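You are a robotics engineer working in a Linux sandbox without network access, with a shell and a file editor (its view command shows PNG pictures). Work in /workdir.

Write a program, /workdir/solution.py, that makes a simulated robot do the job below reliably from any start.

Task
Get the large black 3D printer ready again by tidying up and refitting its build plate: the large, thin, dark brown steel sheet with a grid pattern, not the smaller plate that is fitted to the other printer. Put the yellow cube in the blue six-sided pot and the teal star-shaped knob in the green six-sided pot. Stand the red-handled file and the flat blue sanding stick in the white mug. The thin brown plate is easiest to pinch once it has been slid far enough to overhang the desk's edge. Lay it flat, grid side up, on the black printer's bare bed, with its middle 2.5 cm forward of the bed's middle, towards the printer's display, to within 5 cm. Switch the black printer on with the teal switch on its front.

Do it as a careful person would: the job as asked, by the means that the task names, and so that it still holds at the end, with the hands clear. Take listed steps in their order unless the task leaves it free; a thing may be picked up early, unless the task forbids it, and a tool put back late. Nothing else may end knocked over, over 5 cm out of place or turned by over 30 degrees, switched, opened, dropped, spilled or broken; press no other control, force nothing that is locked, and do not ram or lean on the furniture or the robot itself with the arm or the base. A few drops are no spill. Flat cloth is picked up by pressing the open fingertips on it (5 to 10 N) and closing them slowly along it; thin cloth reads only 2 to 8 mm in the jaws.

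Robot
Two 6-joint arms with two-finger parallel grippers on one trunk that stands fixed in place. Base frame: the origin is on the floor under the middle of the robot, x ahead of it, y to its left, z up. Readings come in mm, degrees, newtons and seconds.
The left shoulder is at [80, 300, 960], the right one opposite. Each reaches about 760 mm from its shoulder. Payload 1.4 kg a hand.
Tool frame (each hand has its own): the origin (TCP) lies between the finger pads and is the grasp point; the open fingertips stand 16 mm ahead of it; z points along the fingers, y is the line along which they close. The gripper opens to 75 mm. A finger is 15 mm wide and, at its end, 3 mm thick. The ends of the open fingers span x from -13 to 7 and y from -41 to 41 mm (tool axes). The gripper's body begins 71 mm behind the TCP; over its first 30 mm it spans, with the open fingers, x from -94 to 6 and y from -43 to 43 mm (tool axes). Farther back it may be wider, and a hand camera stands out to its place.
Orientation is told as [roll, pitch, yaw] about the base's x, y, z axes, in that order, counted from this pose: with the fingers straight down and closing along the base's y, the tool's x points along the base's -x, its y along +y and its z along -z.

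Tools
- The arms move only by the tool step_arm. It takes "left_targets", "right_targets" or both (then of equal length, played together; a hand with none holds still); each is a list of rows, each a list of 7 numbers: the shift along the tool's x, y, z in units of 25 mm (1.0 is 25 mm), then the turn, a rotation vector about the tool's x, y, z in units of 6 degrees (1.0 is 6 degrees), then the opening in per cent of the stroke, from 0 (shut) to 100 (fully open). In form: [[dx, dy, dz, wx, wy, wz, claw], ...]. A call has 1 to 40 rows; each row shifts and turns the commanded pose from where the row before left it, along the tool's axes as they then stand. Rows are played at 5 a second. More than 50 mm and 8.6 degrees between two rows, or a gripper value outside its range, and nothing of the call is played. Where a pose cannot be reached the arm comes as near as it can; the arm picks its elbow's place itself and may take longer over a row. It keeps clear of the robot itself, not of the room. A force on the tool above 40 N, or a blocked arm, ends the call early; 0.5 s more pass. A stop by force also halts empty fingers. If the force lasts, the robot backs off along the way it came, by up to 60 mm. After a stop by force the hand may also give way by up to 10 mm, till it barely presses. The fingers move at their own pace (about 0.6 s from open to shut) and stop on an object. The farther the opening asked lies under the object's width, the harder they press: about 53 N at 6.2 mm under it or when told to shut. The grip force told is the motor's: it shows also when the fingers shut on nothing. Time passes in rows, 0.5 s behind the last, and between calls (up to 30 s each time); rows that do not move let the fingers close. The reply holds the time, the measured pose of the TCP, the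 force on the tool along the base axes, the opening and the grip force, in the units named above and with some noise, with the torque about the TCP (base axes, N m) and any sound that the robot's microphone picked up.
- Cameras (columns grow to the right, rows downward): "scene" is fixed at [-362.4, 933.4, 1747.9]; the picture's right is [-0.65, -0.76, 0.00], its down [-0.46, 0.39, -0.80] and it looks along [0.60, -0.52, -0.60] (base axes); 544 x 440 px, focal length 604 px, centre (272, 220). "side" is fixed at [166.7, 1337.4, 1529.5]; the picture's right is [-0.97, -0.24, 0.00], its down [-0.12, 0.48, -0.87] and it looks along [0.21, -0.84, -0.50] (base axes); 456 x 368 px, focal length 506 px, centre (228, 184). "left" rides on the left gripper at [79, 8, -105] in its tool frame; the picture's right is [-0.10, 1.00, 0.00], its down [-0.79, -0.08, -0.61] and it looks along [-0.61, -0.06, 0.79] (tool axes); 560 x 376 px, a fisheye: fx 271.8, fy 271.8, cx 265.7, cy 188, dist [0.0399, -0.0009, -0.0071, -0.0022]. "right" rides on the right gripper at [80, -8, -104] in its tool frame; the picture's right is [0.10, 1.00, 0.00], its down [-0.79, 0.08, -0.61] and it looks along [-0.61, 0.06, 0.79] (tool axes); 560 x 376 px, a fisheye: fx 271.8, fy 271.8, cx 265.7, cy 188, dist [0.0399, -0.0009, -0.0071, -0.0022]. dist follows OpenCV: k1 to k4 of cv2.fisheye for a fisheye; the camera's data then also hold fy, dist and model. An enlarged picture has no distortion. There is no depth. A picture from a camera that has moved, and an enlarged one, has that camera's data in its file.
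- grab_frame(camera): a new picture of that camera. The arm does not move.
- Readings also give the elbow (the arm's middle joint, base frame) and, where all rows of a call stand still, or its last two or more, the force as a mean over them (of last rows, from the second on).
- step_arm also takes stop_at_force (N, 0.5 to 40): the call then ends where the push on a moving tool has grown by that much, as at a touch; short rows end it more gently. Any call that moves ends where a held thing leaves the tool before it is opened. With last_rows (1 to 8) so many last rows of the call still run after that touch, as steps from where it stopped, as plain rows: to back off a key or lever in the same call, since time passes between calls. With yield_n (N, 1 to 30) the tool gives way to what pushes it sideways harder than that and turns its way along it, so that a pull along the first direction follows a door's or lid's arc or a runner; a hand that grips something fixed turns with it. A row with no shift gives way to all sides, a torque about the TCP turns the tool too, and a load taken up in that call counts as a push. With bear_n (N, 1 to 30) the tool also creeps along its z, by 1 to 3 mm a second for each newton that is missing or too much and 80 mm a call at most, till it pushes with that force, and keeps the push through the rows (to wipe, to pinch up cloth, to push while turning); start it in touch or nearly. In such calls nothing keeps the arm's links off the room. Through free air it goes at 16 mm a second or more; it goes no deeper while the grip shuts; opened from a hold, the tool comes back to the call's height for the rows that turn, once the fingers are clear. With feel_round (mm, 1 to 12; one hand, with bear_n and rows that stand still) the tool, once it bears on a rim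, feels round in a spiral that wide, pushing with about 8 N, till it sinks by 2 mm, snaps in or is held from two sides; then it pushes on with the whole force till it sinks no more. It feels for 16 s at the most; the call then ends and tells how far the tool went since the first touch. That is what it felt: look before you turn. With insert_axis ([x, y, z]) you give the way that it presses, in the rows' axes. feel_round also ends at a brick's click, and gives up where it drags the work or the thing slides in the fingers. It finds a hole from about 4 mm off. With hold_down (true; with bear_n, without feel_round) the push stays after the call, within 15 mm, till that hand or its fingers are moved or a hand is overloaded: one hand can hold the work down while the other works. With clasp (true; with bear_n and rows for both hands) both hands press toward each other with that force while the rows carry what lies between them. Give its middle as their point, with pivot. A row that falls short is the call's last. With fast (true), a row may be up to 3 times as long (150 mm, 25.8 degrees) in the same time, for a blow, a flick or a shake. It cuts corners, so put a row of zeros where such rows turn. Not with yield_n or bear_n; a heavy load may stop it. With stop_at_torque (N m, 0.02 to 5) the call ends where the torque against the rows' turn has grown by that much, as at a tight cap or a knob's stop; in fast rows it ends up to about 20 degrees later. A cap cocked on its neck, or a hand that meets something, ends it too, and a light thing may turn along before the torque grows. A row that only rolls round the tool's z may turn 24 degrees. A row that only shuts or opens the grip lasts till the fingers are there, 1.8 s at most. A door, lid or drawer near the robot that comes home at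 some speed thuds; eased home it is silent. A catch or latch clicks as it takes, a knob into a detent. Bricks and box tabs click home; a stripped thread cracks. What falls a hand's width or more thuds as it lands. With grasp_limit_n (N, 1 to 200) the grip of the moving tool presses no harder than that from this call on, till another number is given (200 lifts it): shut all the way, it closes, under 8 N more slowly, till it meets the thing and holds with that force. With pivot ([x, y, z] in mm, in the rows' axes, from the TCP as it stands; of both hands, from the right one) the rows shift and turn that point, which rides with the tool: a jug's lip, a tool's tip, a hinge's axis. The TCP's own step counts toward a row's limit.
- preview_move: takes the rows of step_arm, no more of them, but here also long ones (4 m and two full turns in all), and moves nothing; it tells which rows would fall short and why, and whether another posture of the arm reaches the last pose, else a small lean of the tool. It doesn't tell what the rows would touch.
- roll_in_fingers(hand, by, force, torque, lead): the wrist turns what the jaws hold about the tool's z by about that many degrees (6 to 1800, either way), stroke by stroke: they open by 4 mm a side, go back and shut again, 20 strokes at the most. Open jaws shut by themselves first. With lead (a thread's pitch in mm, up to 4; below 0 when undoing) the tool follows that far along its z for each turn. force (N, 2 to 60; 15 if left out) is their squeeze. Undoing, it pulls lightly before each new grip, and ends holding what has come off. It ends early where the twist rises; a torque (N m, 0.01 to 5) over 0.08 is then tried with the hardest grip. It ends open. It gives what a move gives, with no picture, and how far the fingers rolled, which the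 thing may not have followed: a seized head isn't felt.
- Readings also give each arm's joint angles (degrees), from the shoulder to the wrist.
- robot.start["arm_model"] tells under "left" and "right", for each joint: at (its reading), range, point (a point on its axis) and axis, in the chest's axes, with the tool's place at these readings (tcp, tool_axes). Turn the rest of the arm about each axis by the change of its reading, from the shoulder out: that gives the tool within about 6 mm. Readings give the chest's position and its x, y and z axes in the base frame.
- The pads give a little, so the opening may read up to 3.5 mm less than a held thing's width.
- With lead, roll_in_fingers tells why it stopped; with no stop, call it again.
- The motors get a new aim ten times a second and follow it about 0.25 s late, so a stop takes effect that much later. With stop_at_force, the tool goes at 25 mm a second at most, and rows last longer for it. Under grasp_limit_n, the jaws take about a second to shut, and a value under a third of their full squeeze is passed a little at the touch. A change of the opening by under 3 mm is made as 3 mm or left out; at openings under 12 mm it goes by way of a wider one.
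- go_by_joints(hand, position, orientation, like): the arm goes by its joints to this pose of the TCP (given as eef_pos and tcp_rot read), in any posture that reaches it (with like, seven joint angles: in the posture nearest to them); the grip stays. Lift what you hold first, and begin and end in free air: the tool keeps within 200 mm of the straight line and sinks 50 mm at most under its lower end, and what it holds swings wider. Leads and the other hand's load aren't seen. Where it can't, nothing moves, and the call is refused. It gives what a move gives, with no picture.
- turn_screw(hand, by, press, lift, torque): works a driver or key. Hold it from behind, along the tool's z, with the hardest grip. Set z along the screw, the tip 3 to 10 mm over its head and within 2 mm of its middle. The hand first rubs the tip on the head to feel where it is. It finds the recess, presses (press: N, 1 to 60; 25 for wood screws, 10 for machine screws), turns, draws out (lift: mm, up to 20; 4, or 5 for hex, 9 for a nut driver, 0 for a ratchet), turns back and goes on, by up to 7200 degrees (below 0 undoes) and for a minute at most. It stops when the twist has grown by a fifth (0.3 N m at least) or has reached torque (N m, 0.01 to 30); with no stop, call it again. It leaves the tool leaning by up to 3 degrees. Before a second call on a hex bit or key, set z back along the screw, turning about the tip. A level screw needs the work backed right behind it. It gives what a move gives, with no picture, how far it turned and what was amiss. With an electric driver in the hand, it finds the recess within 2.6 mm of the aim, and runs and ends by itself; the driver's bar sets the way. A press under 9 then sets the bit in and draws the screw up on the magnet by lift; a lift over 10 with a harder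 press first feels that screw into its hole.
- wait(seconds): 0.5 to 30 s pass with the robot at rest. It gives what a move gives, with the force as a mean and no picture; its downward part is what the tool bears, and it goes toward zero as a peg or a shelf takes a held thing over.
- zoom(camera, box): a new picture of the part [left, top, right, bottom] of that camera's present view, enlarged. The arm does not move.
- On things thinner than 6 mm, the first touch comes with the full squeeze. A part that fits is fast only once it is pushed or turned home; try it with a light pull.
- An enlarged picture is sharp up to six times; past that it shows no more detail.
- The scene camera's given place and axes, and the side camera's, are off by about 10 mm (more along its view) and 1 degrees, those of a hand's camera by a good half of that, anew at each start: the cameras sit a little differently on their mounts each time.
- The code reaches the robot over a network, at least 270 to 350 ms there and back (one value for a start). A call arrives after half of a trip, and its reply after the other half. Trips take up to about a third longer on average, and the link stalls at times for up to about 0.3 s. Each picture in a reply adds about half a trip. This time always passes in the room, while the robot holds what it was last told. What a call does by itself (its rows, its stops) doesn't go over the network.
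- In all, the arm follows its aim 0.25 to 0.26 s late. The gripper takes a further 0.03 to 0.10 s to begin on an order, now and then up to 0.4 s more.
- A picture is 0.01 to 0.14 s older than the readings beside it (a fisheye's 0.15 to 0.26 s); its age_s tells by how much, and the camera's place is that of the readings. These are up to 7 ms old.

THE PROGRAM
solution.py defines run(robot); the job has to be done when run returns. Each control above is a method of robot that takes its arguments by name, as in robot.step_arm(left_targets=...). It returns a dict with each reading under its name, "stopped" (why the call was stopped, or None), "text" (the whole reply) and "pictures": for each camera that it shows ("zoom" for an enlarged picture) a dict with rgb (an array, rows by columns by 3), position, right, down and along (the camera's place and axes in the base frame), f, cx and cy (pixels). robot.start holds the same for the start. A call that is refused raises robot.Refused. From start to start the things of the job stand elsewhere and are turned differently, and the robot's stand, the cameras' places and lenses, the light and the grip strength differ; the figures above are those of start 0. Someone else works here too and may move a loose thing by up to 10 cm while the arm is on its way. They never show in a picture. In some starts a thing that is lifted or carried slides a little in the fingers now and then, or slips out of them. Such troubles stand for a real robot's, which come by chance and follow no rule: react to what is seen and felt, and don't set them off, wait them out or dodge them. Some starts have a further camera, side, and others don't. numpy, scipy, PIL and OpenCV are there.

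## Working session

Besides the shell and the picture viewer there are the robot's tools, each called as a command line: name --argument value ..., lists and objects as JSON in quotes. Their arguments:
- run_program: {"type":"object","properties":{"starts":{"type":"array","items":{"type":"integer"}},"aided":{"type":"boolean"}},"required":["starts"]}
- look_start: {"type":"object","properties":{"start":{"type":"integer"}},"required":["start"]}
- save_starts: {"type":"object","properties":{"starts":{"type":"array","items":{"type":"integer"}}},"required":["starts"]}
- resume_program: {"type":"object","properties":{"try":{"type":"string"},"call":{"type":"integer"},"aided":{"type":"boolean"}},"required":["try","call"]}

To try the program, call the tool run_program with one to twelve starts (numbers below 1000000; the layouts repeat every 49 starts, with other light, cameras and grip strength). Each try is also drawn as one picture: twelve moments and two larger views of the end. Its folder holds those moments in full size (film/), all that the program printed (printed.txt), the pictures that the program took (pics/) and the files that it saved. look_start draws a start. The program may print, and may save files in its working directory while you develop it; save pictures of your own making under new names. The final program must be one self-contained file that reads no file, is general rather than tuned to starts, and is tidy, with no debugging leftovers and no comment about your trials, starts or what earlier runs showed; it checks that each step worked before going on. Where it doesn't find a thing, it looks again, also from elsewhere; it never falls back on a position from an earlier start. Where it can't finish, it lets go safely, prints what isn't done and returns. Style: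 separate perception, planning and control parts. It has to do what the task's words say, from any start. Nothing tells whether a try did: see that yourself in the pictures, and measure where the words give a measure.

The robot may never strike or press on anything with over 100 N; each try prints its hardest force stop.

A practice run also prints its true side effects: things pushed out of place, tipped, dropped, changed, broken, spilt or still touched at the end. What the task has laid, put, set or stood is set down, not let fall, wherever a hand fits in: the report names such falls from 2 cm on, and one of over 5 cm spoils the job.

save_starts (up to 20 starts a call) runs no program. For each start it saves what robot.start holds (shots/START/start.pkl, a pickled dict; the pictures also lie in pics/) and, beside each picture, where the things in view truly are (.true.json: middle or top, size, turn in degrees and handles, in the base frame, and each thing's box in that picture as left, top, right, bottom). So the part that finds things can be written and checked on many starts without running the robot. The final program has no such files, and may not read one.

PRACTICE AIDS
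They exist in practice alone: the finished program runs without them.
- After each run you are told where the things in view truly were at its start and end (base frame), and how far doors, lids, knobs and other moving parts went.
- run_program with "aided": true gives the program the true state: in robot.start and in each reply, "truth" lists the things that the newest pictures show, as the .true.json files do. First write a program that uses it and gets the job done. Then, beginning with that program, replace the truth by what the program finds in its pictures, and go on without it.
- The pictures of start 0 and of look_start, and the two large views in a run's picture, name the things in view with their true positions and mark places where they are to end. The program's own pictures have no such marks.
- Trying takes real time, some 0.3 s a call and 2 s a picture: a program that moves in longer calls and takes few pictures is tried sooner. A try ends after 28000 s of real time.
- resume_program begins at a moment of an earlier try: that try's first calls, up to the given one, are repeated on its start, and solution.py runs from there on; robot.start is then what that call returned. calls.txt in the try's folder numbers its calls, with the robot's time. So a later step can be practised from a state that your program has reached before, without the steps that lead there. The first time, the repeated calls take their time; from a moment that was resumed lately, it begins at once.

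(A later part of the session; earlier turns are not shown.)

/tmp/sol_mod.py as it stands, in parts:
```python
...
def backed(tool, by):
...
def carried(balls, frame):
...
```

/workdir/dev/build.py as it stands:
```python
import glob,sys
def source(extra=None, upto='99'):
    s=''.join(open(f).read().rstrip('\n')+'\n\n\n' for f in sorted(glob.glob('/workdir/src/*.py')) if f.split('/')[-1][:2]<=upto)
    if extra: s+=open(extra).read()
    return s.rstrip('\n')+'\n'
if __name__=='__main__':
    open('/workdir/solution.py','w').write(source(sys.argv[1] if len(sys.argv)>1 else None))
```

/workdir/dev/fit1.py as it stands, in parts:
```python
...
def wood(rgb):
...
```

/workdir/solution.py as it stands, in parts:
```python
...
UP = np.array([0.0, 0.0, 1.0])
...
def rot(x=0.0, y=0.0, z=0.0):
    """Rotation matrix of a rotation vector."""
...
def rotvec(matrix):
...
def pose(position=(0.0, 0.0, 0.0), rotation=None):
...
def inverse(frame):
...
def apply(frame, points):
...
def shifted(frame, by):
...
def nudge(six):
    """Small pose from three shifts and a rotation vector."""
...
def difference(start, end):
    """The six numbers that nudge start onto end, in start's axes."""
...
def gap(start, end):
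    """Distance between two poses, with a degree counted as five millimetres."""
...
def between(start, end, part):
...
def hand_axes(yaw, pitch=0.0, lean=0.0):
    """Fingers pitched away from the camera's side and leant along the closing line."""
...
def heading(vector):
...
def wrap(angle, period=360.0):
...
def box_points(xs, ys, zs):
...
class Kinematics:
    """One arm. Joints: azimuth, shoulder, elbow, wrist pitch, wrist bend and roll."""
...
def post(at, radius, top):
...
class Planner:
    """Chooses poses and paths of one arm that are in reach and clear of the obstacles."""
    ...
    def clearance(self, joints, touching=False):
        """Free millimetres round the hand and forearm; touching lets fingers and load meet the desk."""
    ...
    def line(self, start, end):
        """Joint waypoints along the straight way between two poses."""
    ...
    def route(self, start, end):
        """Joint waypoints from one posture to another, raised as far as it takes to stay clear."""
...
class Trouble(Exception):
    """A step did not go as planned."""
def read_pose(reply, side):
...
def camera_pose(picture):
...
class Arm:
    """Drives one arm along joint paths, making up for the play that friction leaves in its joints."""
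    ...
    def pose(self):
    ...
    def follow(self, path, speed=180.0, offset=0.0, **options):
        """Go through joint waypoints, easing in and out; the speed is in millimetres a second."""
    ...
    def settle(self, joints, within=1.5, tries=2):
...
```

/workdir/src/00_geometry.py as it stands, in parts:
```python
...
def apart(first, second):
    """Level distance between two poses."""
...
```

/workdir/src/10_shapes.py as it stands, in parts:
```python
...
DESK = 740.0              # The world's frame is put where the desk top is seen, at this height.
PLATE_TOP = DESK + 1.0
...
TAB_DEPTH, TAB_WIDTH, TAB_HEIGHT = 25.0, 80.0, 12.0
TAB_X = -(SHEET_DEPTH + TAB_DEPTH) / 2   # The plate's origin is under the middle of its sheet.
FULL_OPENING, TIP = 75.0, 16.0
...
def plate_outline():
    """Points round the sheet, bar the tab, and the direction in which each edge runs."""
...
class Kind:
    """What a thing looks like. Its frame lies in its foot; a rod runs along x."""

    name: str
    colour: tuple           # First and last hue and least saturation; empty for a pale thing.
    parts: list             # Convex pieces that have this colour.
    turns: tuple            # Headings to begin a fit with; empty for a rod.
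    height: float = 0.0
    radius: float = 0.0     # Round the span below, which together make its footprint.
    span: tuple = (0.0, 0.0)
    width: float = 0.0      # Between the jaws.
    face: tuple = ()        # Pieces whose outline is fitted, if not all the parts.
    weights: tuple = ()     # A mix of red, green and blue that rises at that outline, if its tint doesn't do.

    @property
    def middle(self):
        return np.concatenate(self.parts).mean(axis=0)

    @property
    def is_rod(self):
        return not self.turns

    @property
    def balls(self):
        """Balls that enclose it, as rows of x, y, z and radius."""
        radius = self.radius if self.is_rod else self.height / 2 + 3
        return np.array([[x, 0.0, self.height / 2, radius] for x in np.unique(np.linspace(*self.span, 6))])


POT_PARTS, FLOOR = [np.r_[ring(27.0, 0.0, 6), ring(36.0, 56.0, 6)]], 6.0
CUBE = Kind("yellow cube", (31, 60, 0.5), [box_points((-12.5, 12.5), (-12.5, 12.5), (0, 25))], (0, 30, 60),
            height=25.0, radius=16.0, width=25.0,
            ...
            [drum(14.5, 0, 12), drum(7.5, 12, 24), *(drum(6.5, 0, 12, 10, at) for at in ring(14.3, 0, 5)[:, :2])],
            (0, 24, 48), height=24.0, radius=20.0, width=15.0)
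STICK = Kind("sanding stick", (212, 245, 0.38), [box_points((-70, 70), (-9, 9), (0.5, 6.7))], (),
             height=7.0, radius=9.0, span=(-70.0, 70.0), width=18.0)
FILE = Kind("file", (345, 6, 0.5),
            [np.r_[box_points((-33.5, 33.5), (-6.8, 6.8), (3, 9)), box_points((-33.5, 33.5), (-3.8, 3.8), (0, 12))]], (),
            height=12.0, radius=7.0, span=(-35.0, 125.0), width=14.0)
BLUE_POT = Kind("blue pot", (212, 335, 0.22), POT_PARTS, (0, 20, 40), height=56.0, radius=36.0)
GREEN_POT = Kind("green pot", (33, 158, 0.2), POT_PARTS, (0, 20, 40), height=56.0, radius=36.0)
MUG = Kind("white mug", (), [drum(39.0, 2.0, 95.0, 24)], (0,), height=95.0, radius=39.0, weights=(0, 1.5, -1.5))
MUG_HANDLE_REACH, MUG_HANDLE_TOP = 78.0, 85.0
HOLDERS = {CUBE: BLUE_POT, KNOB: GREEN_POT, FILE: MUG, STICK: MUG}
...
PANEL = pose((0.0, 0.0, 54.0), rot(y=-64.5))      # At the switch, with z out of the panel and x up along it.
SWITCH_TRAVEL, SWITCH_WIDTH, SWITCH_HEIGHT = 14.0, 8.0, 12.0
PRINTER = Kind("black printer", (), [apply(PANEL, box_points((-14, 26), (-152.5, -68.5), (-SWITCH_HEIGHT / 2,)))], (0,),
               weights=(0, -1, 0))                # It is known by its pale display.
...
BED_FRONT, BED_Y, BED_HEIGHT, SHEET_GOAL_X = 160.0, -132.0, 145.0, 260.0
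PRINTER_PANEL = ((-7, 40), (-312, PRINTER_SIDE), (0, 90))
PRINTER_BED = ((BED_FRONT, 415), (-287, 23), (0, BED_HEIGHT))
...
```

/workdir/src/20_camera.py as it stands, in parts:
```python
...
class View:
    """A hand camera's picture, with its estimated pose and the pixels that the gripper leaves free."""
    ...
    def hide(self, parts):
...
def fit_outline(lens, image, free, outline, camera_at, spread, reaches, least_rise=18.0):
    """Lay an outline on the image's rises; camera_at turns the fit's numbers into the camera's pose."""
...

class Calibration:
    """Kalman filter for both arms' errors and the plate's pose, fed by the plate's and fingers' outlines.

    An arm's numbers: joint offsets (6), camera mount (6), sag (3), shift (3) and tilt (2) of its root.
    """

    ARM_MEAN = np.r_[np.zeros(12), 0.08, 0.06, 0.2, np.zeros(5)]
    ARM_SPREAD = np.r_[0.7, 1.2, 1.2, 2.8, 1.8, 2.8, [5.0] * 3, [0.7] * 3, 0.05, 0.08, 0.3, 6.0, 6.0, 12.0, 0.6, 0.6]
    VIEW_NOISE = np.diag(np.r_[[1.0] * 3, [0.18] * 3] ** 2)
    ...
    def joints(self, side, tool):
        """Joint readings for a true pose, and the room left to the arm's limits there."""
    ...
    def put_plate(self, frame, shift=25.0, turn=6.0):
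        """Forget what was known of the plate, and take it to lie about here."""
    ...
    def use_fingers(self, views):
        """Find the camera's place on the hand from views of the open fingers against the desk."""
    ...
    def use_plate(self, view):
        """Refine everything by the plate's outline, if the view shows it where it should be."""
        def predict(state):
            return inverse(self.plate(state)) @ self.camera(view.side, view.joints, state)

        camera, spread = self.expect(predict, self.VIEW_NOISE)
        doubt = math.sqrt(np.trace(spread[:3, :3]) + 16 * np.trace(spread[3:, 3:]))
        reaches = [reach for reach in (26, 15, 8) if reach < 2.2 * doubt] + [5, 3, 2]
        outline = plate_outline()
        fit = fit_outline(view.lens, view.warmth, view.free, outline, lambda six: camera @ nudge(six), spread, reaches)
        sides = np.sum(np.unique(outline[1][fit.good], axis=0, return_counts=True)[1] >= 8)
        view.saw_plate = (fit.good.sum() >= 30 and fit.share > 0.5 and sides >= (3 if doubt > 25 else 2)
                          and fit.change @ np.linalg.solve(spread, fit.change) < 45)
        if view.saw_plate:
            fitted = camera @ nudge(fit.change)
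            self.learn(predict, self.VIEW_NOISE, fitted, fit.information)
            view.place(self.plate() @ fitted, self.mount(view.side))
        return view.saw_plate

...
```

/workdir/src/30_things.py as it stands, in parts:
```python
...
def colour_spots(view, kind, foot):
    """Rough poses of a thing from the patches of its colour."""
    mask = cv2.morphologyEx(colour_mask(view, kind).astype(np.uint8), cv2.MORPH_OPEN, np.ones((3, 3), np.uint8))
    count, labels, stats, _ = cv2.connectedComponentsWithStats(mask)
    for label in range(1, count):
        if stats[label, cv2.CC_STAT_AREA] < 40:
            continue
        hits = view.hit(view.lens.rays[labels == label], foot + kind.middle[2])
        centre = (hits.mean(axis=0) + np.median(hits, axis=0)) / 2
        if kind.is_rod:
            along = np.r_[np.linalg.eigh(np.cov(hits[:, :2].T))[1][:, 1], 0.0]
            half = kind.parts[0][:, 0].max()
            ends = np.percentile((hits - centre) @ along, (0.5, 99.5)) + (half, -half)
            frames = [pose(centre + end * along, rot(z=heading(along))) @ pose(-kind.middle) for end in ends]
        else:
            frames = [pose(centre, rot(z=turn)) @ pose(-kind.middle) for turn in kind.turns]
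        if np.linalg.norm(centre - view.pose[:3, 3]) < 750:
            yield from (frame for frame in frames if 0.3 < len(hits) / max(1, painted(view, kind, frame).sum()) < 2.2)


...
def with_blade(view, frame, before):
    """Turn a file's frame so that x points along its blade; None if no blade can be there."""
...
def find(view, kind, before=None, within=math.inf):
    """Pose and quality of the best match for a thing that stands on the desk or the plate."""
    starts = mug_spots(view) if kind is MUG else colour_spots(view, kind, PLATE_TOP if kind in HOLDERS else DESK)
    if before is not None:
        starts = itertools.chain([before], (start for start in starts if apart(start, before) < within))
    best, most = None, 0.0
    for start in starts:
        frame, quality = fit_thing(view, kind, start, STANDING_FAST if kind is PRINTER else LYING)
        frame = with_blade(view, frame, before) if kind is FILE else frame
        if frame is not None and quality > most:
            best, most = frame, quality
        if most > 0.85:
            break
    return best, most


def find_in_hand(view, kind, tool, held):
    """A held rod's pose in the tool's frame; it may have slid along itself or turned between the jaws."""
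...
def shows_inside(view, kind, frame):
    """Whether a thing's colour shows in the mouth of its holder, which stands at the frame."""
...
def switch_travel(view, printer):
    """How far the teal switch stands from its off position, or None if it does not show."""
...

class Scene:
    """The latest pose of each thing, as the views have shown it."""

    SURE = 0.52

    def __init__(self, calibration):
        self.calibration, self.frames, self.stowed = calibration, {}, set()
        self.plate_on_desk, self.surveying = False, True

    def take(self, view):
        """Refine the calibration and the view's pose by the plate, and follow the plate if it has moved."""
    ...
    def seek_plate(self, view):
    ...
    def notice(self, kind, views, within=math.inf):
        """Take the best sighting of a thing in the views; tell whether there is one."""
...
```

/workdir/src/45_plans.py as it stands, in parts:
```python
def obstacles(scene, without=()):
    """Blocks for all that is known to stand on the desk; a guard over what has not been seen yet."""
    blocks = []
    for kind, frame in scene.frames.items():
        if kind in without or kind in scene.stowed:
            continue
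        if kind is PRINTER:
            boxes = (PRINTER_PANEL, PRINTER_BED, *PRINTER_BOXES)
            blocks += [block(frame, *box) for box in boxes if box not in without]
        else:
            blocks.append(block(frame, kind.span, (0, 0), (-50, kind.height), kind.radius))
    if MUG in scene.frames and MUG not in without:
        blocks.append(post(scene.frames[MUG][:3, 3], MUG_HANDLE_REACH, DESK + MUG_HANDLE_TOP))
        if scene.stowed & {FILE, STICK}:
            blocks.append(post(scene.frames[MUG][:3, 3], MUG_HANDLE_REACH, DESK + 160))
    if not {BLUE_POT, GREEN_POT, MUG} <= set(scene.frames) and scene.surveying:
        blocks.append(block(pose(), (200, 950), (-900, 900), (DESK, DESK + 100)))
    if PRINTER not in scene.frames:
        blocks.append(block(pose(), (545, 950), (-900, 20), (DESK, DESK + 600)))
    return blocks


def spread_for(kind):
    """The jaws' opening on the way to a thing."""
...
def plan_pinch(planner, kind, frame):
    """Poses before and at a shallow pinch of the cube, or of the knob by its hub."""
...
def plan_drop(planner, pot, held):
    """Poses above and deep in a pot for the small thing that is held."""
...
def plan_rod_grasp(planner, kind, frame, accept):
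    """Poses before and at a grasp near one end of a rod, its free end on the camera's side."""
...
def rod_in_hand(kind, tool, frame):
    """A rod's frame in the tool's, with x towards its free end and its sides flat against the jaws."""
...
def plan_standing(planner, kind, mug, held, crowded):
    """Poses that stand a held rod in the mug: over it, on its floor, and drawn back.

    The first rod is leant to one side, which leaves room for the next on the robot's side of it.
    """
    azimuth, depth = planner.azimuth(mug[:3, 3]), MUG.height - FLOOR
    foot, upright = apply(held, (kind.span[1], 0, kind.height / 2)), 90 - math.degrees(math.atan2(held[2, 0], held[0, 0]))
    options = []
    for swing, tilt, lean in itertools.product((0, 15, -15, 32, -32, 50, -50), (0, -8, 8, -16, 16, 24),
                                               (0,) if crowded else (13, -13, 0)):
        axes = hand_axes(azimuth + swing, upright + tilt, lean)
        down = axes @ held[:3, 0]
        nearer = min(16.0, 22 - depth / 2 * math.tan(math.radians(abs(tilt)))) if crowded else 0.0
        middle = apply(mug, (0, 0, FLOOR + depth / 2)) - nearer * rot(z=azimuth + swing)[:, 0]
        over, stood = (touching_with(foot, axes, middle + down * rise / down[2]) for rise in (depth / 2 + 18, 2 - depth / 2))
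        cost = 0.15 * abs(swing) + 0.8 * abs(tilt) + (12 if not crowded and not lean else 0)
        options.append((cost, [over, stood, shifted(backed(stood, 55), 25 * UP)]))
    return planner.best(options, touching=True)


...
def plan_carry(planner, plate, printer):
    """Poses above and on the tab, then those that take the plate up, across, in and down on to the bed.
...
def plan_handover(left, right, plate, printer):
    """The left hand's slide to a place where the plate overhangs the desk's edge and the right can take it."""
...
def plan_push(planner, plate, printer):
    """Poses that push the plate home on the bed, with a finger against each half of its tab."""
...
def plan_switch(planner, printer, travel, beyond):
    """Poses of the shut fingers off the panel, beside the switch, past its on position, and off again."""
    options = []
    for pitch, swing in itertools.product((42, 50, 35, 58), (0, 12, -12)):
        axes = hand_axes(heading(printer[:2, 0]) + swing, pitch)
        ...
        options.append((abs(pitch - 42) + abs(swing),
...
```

```bash
cd /workdir && python3 - <<'E'
s=open('src/45_plans.py').read()
s=s.replace("itertools.product((42, 50, 35, 58), (0, 12, -12))","itertools.product((42, 50, 34, 26, 58), (0, 12, -12))")
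s=s.replace('''    """Poses that stand a held rod in the mug: over it, on its floor, and drawn back.''','''    """Poses that stand a held rod in the mug: before it, over it, on its floor, and drawn back.''')
s=s.replace('''        middle = apply(mug, (0, 0, FLOOR + depth / 2)) - nearer * rot(z=azimuth + swing)[:, 0]
''','''        ahead = rot(z=azimuth + swing)[:, 0]
        middle = apply(mug, (0, 0, FLOOR + depth / 2)) - nearer * ahead
''')
s=s.replace("[over, stood, shifted(backed(stood, 55), 25 * UP)]","[shifted(over, 8 * UP - 65 * ahead), over, stood, shifted(backed(stood, 60), 30 * UP)]")
s=s.replace('''        if scene.stowed & {FILE, STICK}:
            blocks.append(post(scene.frames[MUG][:3, 3], MUG_HANDLE_REACH, DESK + 160))
''','''    if scene.stowed & {FILE, STICK} and RODS_IN_MUG not in without:
        blocks.append(post(scene.frames[MUG][:3, 3], 62.0, DESK + 155))
''')
s=s.replace("    if MUG in scene.frames and MUG not in without:","    if MUG in scene.frames:")
s=s.replace("def obstacles(","RODS_IN_MUG = object()\n\n\ndef obstacles(")
open('src/45_plans.py','w').write(s)

s=open('src/30_things.py').read()
s=s.replace('''        frame = with_blade(view, frame, before) if kind is FILE else frame
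''','''        if kind is FILE:
            frame = with_blade(view, frame, before)
        elif before is not None and kind.period:
            turn = difference(before, frame)[5]
            frame = frame @ pose(rotation=rot(z=wrap(turn, kind.period) - turn))
''')
s=s.replace("for turn in kind.turns]","for turn in np.unique(kind.period * np.arange(3) / 3)]")
s=s.replace('''class Scene:''','''def plate_on_bed(view, expected):
    """Pose of the plate on the black bed, by its brighter outline; None if it does not show there."""
    camera, outline = inverse(expected) @ view.pose, plate_outline()
    fit = fit_outline(view.lens, -view.rgb[..., 1], view.free, outline, lambda six: inverse(nudge(six)) @ camera,
                      np.diag(np.array([20.0, 12.0, 3.0, 0.4, 0.4, 3.0]) ** 2), (20, 12, 7, 4, 2), least_rise=5.0)
    return expected @ nudge(fit.change) if fit.good.sum() >= 30 and sides_found(outline, fit) >= 2 else None


class Scene:''')
open('src/30_things.py','w').write(s)

s=open('src/20_camera.py').read()
s=s.replace('''        sides = np.sum(np.unique(outline[1][fit.good], axis=0, return_counts=True)[1] >= 8)
        view.saw_plate = (fit.good.sum() >= 30 and fit.share > 0.5 and sides >= (3 if doubt > 25 else 2)
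''','''        view.saw_plate = (fit.good.sum() >= 30 and fit.share > 0.5 and sides_found(outline, fit) >= 2 + (doubt > 45)
''')
s=s.replace('''class Calibration:''','''def sides_found(outline, fit):
    return int(np.sum(np.unique(outline[1][fit.good], axis=0, return_counts=True)[1] >= 8))


class Calibration:''')
open('src/20_camera.py','w').write(s)

s=open('src/10_shapes.py').read()
s=s.replace("    turns: tuple            # Headings to begin a fit with; empty for a rod.\n","    period: float           # The turn after which it looks the same; 0 if its heading is of no concern.\n")
s=s.replace("        return not self.turns","        return self.period == 180")
s=s.replace("(0, 25))], (0, 30, 60),","(0, 25))], 90,").replace("(0, 24, 48), height","72, height").replace("(0.5, 6.7))], (),","(0.5, 6.7))], 180,").replace("(0, 12))]], (),","(0, 12))]], 180,").replace("POT_PARTS, (0, 20, 40),","POT_PARTS, 60,").replace("24)], (0,), height","24)], 0, height").replace("2,)))], (0,),","2,)))], 0,")
open('src/10_shapes.py','w').write(s)
E
cat > src/60_job.py <<'E'
# ======================================================================================
# The job
# ======================================================================================


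class Job:
    """The left hand tidies the plate and slides it over; the right lays it on the bed and works the switch."""

    TAB_OPENING = 50.0

    def __init__(self, robot):
        start, height = robot.start, robot.start["chest position"][2]
        kinematics = {side: Kinematics((60.0, y, height)) for side, y in (("left", 300.0), ("right", -300.0))}
        mounts = {side: inverse(read_pose(start, side)) @ camera_pose(start["pictures"][side]) for side in kinematics}
        self.calibration = Calibration(kinematics, mounts)
        self.scene = Scene(self.calibration)
        self.left, self.right = (Arm(robot, side, self.calibration) for side in kinematics)
        self.holding = self.held = None   # The kind of thing in the left hand, and its pose in the tool's frame.
        self.calibrated = set()

    # ----- Moving and looking -----

    def planner(self, arm, without=(), opening=None):
        holding = self.holding if arm is self.left else None
        if opening is None:
            opening = holding.width if holding else arm.opening
        return Planner(self.calibration, arm.side, obstacles(self.scene, (holding, *without)), opening,
                       carried(holding.balls, self.held) if holding else ())

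    def travel(self, arm, goal, speed=200.0):
        path = self.planner(arm).route(arm.joints, self.calibration.joints(arm.side, goal)[0])
        if path is None:
            raise Trouble(f"the {arm.side} arm has no free way")
        arm.follow(path, speed)

    def straight(self, arm, *goals, speed=80.0, offset=0.0, within=None):
        planner = self.planner(arm)
        path = [joints for leg in zip((arm.pose, *goals), goals) for joints in planner.line(*leg)]
        arm.follow(path, speed, offset)
        if within:
            arm.settle(path[-1], within)

    def lower(self, arm, goal):
        """Go down in short steps, as far as nothing holds the hand back; give the height that is left."""
        start = arm.pose
        steps = math.ceil(gap(start, goal) / 28)
        for step in range(1, steps + 1):
            aim = between(start, goal, step / steps)
            self.straight(arm, aim)
            if arm.pose[2, 3] > aim[2, 3] + 9:
                self.straight(arm, arm.pose)
                break
        return arm.pose[2, 3] - goal[2, 3]

    def park(self, arm):
        sign = 1 if arm is self.left else -1
        self.travel(arm, pose((250.0, sign * 540.0, 1000.0), hand_axes(sign * 50, 10)))

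    def look(self, arm):
        view = arm.look()
        self.scene.take(view)
        if self.holding and arm is self.left:
            kind = self.holding
            if kind.is_rod:
                self.held = find_in_hand(view, kind, view.pose @ inverse(view.mount), self.held)
            body = box_points(kind.span, (-kind.radius, kind.radius), (0, kind.height))
            view.hide([apply(view.pose @ inverse(view.mount) @ self.held, part)
                       for part in ([body] if kind.is_rod else kind.parts)])
        return view

    def views(self, arm, places):
        """Views of those places that the arm can look at; each is a list of arguments for a viewpoint."""
        for place in places:
            viewpoint = self.planner(arm).viewpoint(*place)
            if viewpoint is not None:
                self.travel(arm, viewpoint)
                yield self.look(arm)

    def locate(self, kind):
        """Look for a thing with the left hand, first round the place where it last was; give that view."""
        asides = (27, -27) if self.holding else (0,)
        places = [((x, y, DESK), 380, 0, 0, 20, asides) for y in (330, 90, 560) for x in (450, 700)]
        if kind in self.scene.frames:
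            last = apply(self.scene.frames[kind], kind.middle)
            near, pitch = (320, 10) if kind is MUG else (250, 0)
            places[:0] = [(last, near + back, pitch, turn, 17, asides) for back, turn in ((0, 0), (110, 35), (70, -45))]
        for view in self.views(self.left, places):
            if self.scene.notice(kind, [view], within=320):
                return view
        raise Trouble(f"the {kind.name} is not to be seen")

    def approach(self, arm, where, plan, seen, what):
        """Go to a plan's first pose and look again, until the thing has stayed where it was planned for.

        Gives the plan's poses, the first two of them set right by the last look.
        """
        for _ in range(4):
            frame = where()
            poses = plan(frame)
            if poses is None:
                raise Trouble(f"the {arm.side} hand cannot get at the {what}")
            self.travel(arm, poses[0])
            if seen(self.look(arm)) and gap(frame, where()) < 25 and apart(frame, where()) < 12:
                return [where() @ inverse(frame) @ tool for tool in poses[:2]] + poses[2:]
        raise Trouble(f"the {what} is not where the {arm.side} hand expects it")

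    def approach_thing(self, kind, plan):
        def seen(view):
            if self.scene.notice(kind, [view], within=160):
                return True
            self.locate(kind)
            return False

        return self.approach(self.left, lambda: self.scene.frames[kind], plan, seen, kind.name)

    def let_go(self, arm):
        """After trouble: set down what the hand still holds, open it and lift it clear."""
        kind = self.holding if arm is self.left else None
        if kind and arm.width > kind.width / 2:
            put = shifted(self.scene.frames[kind] @ inverse(self.held), 2 * UP)
            self.travel(arm, shifted(put, 50 * UP))
            self.lower(arm, put)
        elif kind:
            fallen = arm.pose @ self.held
            self.scene.frames[kind] = pose((*fallen[:2, 3], PLATE_TOP), rot(z=heading(fallen[:2, 0])))
        if kind:
            self.holding = None
        if arm.opening == 0:
            arm.grip(arm.width + 15)
        planner = self.planner(arm)
        for clear in (shifted(backed(arm.pose, 40), 20 * UP), backed(arm.pose, 30), shifted(arm.pose, (-20, 0, 30))):
            if self.calibration.joints(arm.side, clear)[1] > 2 and planner.clearance(arm.joints) < 30:
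                self.straight(arm, clear)
                break

    def attempt(self, arm, step, tries=1):
        """Try a step until it goes through; tell whether it did."""
        for _ in range(tries):
            try:
                step()
                return True
            except Trouble as trouble:
                print(f"Trouble: {trouble}.")
            try:
                self.let_go(arm)
            except Trouble as trouble:
                print(f"Trouble while letting go: {trouble}.")
        return False

    # ----- Getting to know the desk -----

    def find_printer(self):
        places = [((x, y, 790), 400, 5) for x, y in ((480, -330), (480, -220), (480, -460), (400, -330))]
        if not any(self.scene.notice(PRINTER, [view]) for view in self.views(self.right, places)):
            raise Trouble("the black printer is not to be seen")

    def find_plate(self, arm):
        """Find the plate afresh."""
        places = [((480, y, DESK), 410, 0) for y in ((150, 280, 30) if arm is self.left else (0, -130, 130))]
        if self.scene.plate_on_desk:
            places[:0] = [(self.calibration.plate()[:3, 3], distance, 0, turn) for distance, turn in ((370, 0), (400, 30))]
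        for view in self.views(arm, places):
            if view.saw_plate or self.scene.seek_plate(view):
                return view
        raise Trouble("the build plate is not to be seen on the desk")

    def calibrate(self, arm):
        """Look at the plate from several sides, with the open fingers against the desk's wood."""
        sides = ((260, 330, 0, 0, 30), (150, 300, -10, 70), (0, 300, -5, -60), (200, 300, -10, 40), (300, 280, -15, 0))
        if arm is self.right:
            sides = ((40, 330, 0, 0), (60, 300, -10, 45), (0, 300, 15, -30), (150, 300, -10, 25), (200, 330, 0, 60))
        middle, views = self.calibration.plate()[:3, 3], []
        arm.opening = FULL_OPENING
        for view in self.views(arm, [(middle + (0, y, 0), *rest) for y, *rest in sides]):
            views.append(view)
            if len(views) > 1 and arm.side not in self.calibrated and self.calibration.use_fingers(views):
                self.calibrated.add(arm.side)
            if len(views) > 2 and arm.side in self.calibrated:
                break
        return views

    def survey(self):
        views = [self.find_plate(self.left), *self.views(self.left, [((720, 400, 790), 420, 10), ((470, 450, 770), 400, 0)])]
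        views += self.calibrate(self.left)
        for view in views:
            if not view.saw_plate:
                self.calibration.place(view)
        for kind in (*HOLDERS, BLUE_POT, GREEN_POT, MUG):
            if not self.scene.notice(kind, views):
                self.attempt(self.left, lambda: self.locate(kind))
        self.scene.surveying = False

    # ----- Tidying -----

    def standing(self, kind, held):
        planner = self.planner(self.left, (kind, RODS_IN_MUG)).holding(kind.width)
        return plan_standing(planner, kind, self.scene.frames[MUG], held, bool(self.scene.stowed & {FILE, STICK}))

    def pick(self, kind):
        arm = self.left
        arm.opening = spread_for(kind)

        def plan(frame):
            planner = self.planner(arm, (kind,))
            if kind.is_rod:
                return plan_rod_grasp(planner, kind, frame, lambda held: self.standing(kind, held))
            return plan_pinch(planner, kind, frame)

        before, grasp = self.approach_thing(kind, plan)
        self.straight(arm, before, grasp, speed=60.0, within=1.5)
        arm.grip(0)
        if not kind.width - 5 < arm.width < kind.width + 4:
            raise Trouble(f"the fingers missed the {kind.name}")
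        frame = self.scene.frames[kind]
        self.held = rod_in_hand(kind, arm.pose, frame) if kind.is_rod else inverse(arm.pose) @ frame
        self.held[1, 3] = 0.0 if not kind.is_rod else self.held[1, 3]
        self.holding = kind
        self.straight(arm, shifted(grasp, 55 * UP))

    def release(self, opening):
        if self.left.width < self.holding.width / 2:
            raise Trouble(f"the {self.holding.name} has slipped out")
        self.left.grip(opening)
        self.holding = None

    def put_in_pot(self, kind):
        arm, pot = self.left, HOLDERS[kind]
        above, inside = self.approach_thing(pot, lambda frame: plan_drop(self.planner(arm, (pot,)), frame, self.held))
        self.straight(arm, above, between(above, inside, 0.3), speed=60.0, within=1.2)
        offset = arm.offset
        self.straight(arm, inside, speed=50.0, offset=offset)
        if arm.pose[2, 3] > inside[2, 3] + 14:
            self.straight(arm, above)
            raise Trouble(f"the {kind.name} does not go into the {pot.name}")
        self.release(kind.width + 8)
        self.straight(arm, above, offset=offset)

    def stand_in_mug(self, kind):
        arm = self.left
        self.locate(MUG)
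        for _ in range(3):
            held, poses = self.held, self.standing(kind, self.held)
            if poses is None:
                raise Trouble(f"the {kind.name} cannot be brought into the mug")
            self.travel(arm, poses[0], speed=170.0)
            self.look(arm)
            foot = (kind.span[1], 0, 0)
            slid = poses[1][:3, :3] @ (apply(self.held, foot) - apply(held, foot))
            if np.linalg.norm(slid) < 15:
                break
        before, over, stood, back = (shifted(tool, -slid) for tool in poses)
        self.straight(arm, over, within=2.5)
        if self.lower(arm, stood) > 45:
            self.straight(arm, over, before)
            raise Trouble(f"the {kind.name} does not go into the mug")
        self.release(48)
        self.straight(arm, back)

    def stow(self, kind):
        """Put a thing in its holder and see that it is there."""
        holder = HOLDERS[kind]

        def move():
            if kind not in self.scene.frames or holder not in self.scene.frames:
                self.locate(holder)
                self.locate(kind)
            self.pick(kind)
            (self.stand_in_mug if kind.is_rod else self.put_in_pot)(kind)

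        def check():
            self.left.opening = 0.0
            if shows_inside(self.locate(holder), kind, self.scene.frames[holder]):
                self.scene.stowed.add(kind)
            else:
                self.locate(kind)

        for _ in range(5):
            self.attempt(self.left, move)
            if not self.attempt(self.left, check, tries=2) or kind in self.scene.stowed:
                break
        return kind in self.scene.stowed

    # ----- The plate -----

    def pinch_tab(self, arm, plan):
        """Pinch the plate by the tab on its front edge; give the rest of the plan's poses."""
        def seen(view):
            if not view.saw_plate:
                self.calibration.put_plate(self.calibration.plate(), 12.0, 3.0)
                if not self.calibration.use_plate(view):
                    self.find_plate(arm)
                    return False
            return True

        arm.opening = self.TAB_OPENING
        above, on, *rest = self.approach(arm, self.calibration.plate, plan, seen, "plate")
        self.straight(arm, above, on, speed=55.0)
        arm.grip(0)
        if abs(arm.width - TAB_DEPTH) > 4:
            raise Trouble("the fingers missed the plate's tab")
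        return rest

    def hand_over(self):
        """Slide the plate over the desk's edge and towards the printer."""
        arm = self.left

        def plan(plate):
            left, right = (self.planner(hand, opening=self.TAB_OPENING) for hand in (self.left, self.right))
            return plan_handover(left, right, plate, self.scene.frames[PRINTER])

        self.park(self.right)
        self.find_plate(arm)
        midway, end, above = self.pinch_tab(arm, plan)
        grip = inverse(arm.pose) @ self.calibration.plate()
        try:
            self.straight(arm, *(shifted(tool, 2 * UP) for tool in (midway, end)), speed=90.0)
        finally:
            self.calibration.put_plate(arm.pose @ grip, 8.0, 3.0)
        arm.grip(self.TAB_OPENING)
        self.straight(arm, above)
        self.park(arm)

    def measure_printer(self):
        switch = apply(self.scene.frames[PRINTER] @ PANEL, (0, -55, 0))
        for view in self.views(self.right, [(switch, 250, 25, turn) for turn in (0, 20, -20)]):
            if self.scene.notice(PRINTER, [view], within=120):
                return view
        raise Trouble("the printer's front is not to be seen")

    def carry_plate(self):
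        arm = self.right
        self.find_plate(arm)
        if arm.side not in self.calibrated:
            self.calibrate(arm)
        arm.opening = 0.0
        self.measure_printer()
        first, *way, over, down, back = self.pinch_tab(
            arm, lambda plate: plan_carry(self.planner(arm), plate, self.scene.frames[PRINTER]))
        grip = inverse(arm.pose) @ self.calibration.plate()
        self.straight(arm, first, speed=40.0)
        self.straight(arm, shifted(first, 12 * UP), speed=40.0, within=3.0)
        load = arm.offset
        self.scene.plate_on_desk = False
        self.straight(arm, *way, speed=130.0, offset=load)
        self.straight(arm, over, speed=90.0, offset=load)
        arm.settle(self.calibration.joints(arm.side, over)[0], 4.0, 1)
        self.straight(arm, down, speed=35.0, offset=arm.offset)
        laid = inverse(self.scene.frames[PRINTER]) @ arm.pose @ grip
        self.laid = self.scene.frames[PRINTER] @ pose((*laid[:2, 3], BED_HEIGHT), rot(z=heading(laid[:2, 0])))
        arm.grip(self.TAB_OPENING + 10)
        self.straight(arm, back)

    def seat_plate(self):
        """See where the plate lies on the bed, and push it home if it is short."""
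        arm, printer = self.right, self.scene.frames[PRINTER]
        for pushes in range(3):
            arm.opening = 0.0
            tab = apply(self.laid, (TAB_X + 40, 0, 0))
            for view in self.views(arm, [(tab, 290, 25, turn, 16) for turn in (0, 25, -25)]):
                plate = plate_on_bed(view, self.laid)
                if plate is not None:
                    break
            else:
                raise Trouble("the plate is not to be seen on the bed")
            self.laid = plate
            miss = apply(inverse(printer), plate[:3, 3])[:2] - (SHEET_GOAL_X, BED_Y)
            arm.opening = self.TAB_OPENING
            poses = plan_push(self.planner(arm, (PRINTER_BED,)), plate, printer) if miss[0] < -15 and pushes < 2 else None
            if poses is None:
                break
            self.travel(arm, poses[0])
            self.straight(arm, poses[1])
            self.straight(arm, poses[2], speed=40.0)
            self.straight(arm, *poses[3:])
            self.laid = poses[2] @ inverse(poses[1]) @ shifted(plate, (-22, 0, 0))
        if np.linalg.norm(miss) > 45:
            raise Trouble(f"the plate lies {np.linalg.norm(miss):.0f} mm from its place")

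    def refit_plate(self):
        self.laid = None
        self.attempt(self.left, self.hand_over, tries=3)
        for _ in range(4):
            if self.attempt(self.right, self.carry_plate) or self.laid is not None:
                return self.attempt(self.right, self.seat_plate, tries=2)
        return False

    # ----- The switch -----

    def switch_on(self):
        arm = self.right
        arm.opening = 0.0
        for beyond in (7.0, 14.0, 22.0, 30.0, None):
            travel = switch_travel(self.measure_printer(), self.scene.frames[PRINTER])
            if travel is not None and travel > SWITCH_TRAVEL - 3.5:
                return
            if beyond is None:
                break
            off, beside, past, eased, away = self.approach(
                arm, lambda: self.scene.frames[PRINTER],
                lambda printer: plan_switch(self.planner(arm, (PRINTER_PANEL,)), printer, 0.0, beyond),
                lambda view: True, "switch")
            self.straight(arm, off, beside, speed=40.0, within=1.2)
            offset = arm.offset
            self.straight(arm, past, speed=25.0, offset=offset)
            self.straight(arm, eased, away, speed=50.0, offset=offset)
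        raise Trouble("the switch does not stay on")

    def run(self):
        """Do the steps in their order; give what is left undone."""
        for arm, rise in ((self.right, (-40, 0, 90)), (self.left, (0, 0, 70))):
            arm.opening = 0.0
            self.straight(arm, shifted(arm.pose, rise), speed=180.0)
        self.attempt(self.right, self.find_printer, tries=2)
        self.attempt(self.right, lambda: self.park(self.right))
        self.attempt(self.left, self.survey, tries=2)
        undone = [f"the {kind.name} is not in the {holder.name}" for kind, holder in HOLDERS.items() if not self.stow(kind)]
        if not self.refit_plate():
            undone.append("the plate is not in its place on the bed")
        if not self.attempt(self.right, self.switch_on, tries=2):
            undone.append("the printer is not switched on")
        for arm in (self.left, self.right):
            self.attempt(arm, lambda: self.park(arm))
        return undone


def run(robot):
    undone = Job(robot).run()
    print("Not done: " + "; ".join(undone) + "." if undone else "All done.")
E
cat > dev/dbg.py <<'E'
import pickle, time, traceback, functools
np.set_printoptions(precision=1,suppress=True,linewidth=220)
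_OUT=open('out.txt','w');_S={'t':0.0,'n':0,'truth':{},'depth':0,'views':[]}
def _p(*a): print('%6.1f #%d'%(_S['t'],_S['n']),'  '*_S['depth'],*a,file=_OUT,flush=True)
class _Robot:
    def __init__(s,r): s.r=r;s.start=r.start;s.Refused=r.Refused;s.note(r.start)
    def note(s,rep):
        _S['t']=rep.get('time',_S['t'])
        for t in rep.get('truth',[]) or []:
            k=t['name']+(str(round(t['yaw']/8)) if 'pot' in t['name'] else '');old=_S['truth'].get(k);_S['truth'][k]=t
            f=lambda t:(t.get('centre'),t.get('yaw'),t.get('tilt'),t.get('foot_top_z'),t.get('now'))
            if old is not None and f(old)!=f(t): _p('   TRUTH',k,*f(t))
    def __getattr__(s,n):
        def call(**k):
            rep=getattr(s.r,n)(**k);_S['n']+=1;s.note(rep)
            if rep.get('stopped'): _p('STOP',rep['stopped'])
            return rep
        return call
def _wrap(cls,name,show=None):
    f=getattr(cls,name)
    def g(self,*a,**k):
        if show is None: _p(name,*[getattr(x,'name',getattr(x,'side','')) for x in a]);_S['depth']+=1
        try: r=f(self,*a,**k)
        except Trouble as e:
            if show is None: _p('!',e)
            raise
        finally:
            if show is None: _S['depth']-=1
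        if show: show(self,r,*a,**k)
        return r
    setattr(cls,name,g)
for _n in 'find_printer find_plate calibrate survey pick put_in_pot stand_in_mug locate hand_over carry_plate seat_plate switch_on let_go pinch_tab'.split(): _wrap(Job,_n)
def _arm(a): return (a.side[0],a.pose[:3,3],'F',np.array(a.reply[a.side+'_force']),'w',a.width)
_wrap(Job,'straight',lambda s,r,a,*g,**k:_p('st',*_arm(a),'err',(a.pose-g[-1])[:3,3],'%.1f'%np.linalg.norm(difference(a.pose,g[-1])[3:])))
_wrap(Job,'travel',lambda s,r,a,g,**k:_p('tr',*_arm(a),'err',(a.pose-g)[:3,3],'q',a.joints.round()))
_wrap(Arm,'grip',lambda s,r,*a,**k:_p('grip',a,*_arm(s)))
def _look(s,v,a):
    _p('look',len(_S['views']),'plate',v.saw_plate,s.calibration.state[40:],*(['held',s.held[:3,3],rotvec(s.held)] if s.holding else []))
    _S['views'].append((v.side,v.raw,v.joints,v.opening,v.pose,v.mount,v.saw_plate,_S['n'],dict(_S['truth']),s.holding and s.holding.name,s.held,{k.name:f for k,f in s.scene.frames.items()},s.calibration.state.copy()))
_wrap(Job,'look',_look)
_vi=View.__init__
def _init(s,side,lens,rgb,*a): _vi(s,side,lens,rgb,*a);s.raw=rgb
View.__init__=_init
def _fn(name,show):
    f=globals()[name]
    def g(*a,**k):
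        r=f(*a,**k);show(r,*a,**k);return r
    globals()[name]=g
_fn('find',lambda r,v,kind,*a:r[1]>0.3 and _p('  find',kind.name,'%.2f'%r[1],r[0][:3,3],'%.0f'%heading(r[0][:2,0])))
_fn('shows_inside',lambda r,*a:_p('  inside',r))
_fn('switch_travel',lambda r,*a:_p('  travel',r))
_fn('plate_on_bed',lambda r,v,e:_p('  on bed',e[:3,3],None if r is None else (r[:3,3],heading(r[:2,0]))))
_wrap(Calibration,'use_fingers',lambda s,r,v:_p('  fingers',r,s.state[s.SLOTS[v[0].side]][6:12]))
_run=run
def run(robot):
    try: _run(_Robot(robot))
    except Exception:
        traceback.print_exc(file=_OUT);print(traceback.format_exc()[-600:])
    finally:
        _p('end');print('time',_S['t'])
        pickle.dump(({h:robot.start['pictures'][h] for h in ('left','right')},_S['views']),open('views.pkl','wb'))
E
python3 dev/build.py dev/dbg.py && python3 -c "import ast;ast.parse(open('/workdir/solution.py').read())" && python3 -m pyflakes solution.py 2>&1 | head
```

```text
python3.13: No module named pyflakes
```

run_program --starts '[0]' --aided true

```text
start 0: the program ran to its end; ended at 290 s after 160 calls; force stops 0; side effects: none; picture: runs/011_start0/film.png
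truly, at the start (base frame, mm): test cube middle [505.0, 253.0, 754.0], turned -90.0 degrees; printed plant pot middle [388.0, 392.0, 768.0], turned -175.0 degrees; printed star knob middle [505.0, 183.0, 753.0], turned -90.0 degrees; printed plant pot middle [485.0, 533.0, 768.0], turned -100.0 degrees; hand file middle [385.0, 198.0, 747.0], turned -90.0 degrees; mug middle [690.0, 475.0, 787.0], turned -96.0 degrees; sanding stick middle [440.0, 203.0, 745.0], turned -90.0 degrees; build plate middle [438.0, 173.0, 746.0], turned -90.0 degrees; portal printer bed compartment top [678.0, -290.0, 885.0], turned -90.0 degrees; portal printer power switch middle [405.0, -158.0, 794.0], slid to 0.0 (shut 0.0, open 14.0); portal printer print button middle [411.0, -345.0, 796.0], slid to -0.0 (shut 0.0, open 3.0); portal printer heat button middle [411.0, -385.0, 796.0], slid to -0.0 (shut 0.0, open 3.0); portal printer level button middle [411.0, -425.0, 796.0], slid to -0.0 (shut 0.0, open 3.0); portal printer bed middle [690.0, -290.0, 875.0], slid to -70.0 (shut -70.0, open 90.0); middle desk unit top drawer middle [528.0, 232.0, 627.0], slid to 0.0 (shut 0.0, open 400.0); filament spool middle [475.0, -668.0, 858.0], turned -172.0 degrees
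truly, at the end (base frame, mm): 
truly, parts that move: portal printer power switch slides from 0 (shut) to 14 (open) mm: 0 at the start, 0 to 0 on the way, 0 at the end; portal printer print button slides from 0 (shut) to 3 (open) mm: -0 at the start, -0 to -0 on the way, -0 at the end; portal printer heat button slides from 0 (shut) to 3 (open) mm: -0 at the start, -0 to -0 on the way, -0 at the end; portal printer level button slides from 0 (shut) to 3 (open) mm: -0 at the start, -0 to -0 on the way, -0 at the end; portal printer bed slides from -70 (shut) to 90 (open) mm: -70 at the start, -70 to -70 on the way, -70 at the end; middle desk unit top drawer slides from 0 (shut) to 400 (open) mm: 0 at the start, 0 to 0 on the way, 0 at the end; portal printer gantry slides from 0 (shut) to 250 (open) mm: 250 at the start, 250 to 250 on the way, 250 at the end; portal printer print head slides from -135 (shut) to 135 (open) mm: 130 at the start, 130 to 130 on the way, 130 at the end
Trouble: the left hand cannot get at the sanding stick.
Trouble: the left hand cannot get at the sanding stick.
Trouble: the left hand cannot get at the sanding stick.
Trouble: the left hand cannot get at the sanding stick.
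Not done: the sanding stick is not in the white mug.
time 289.4
```

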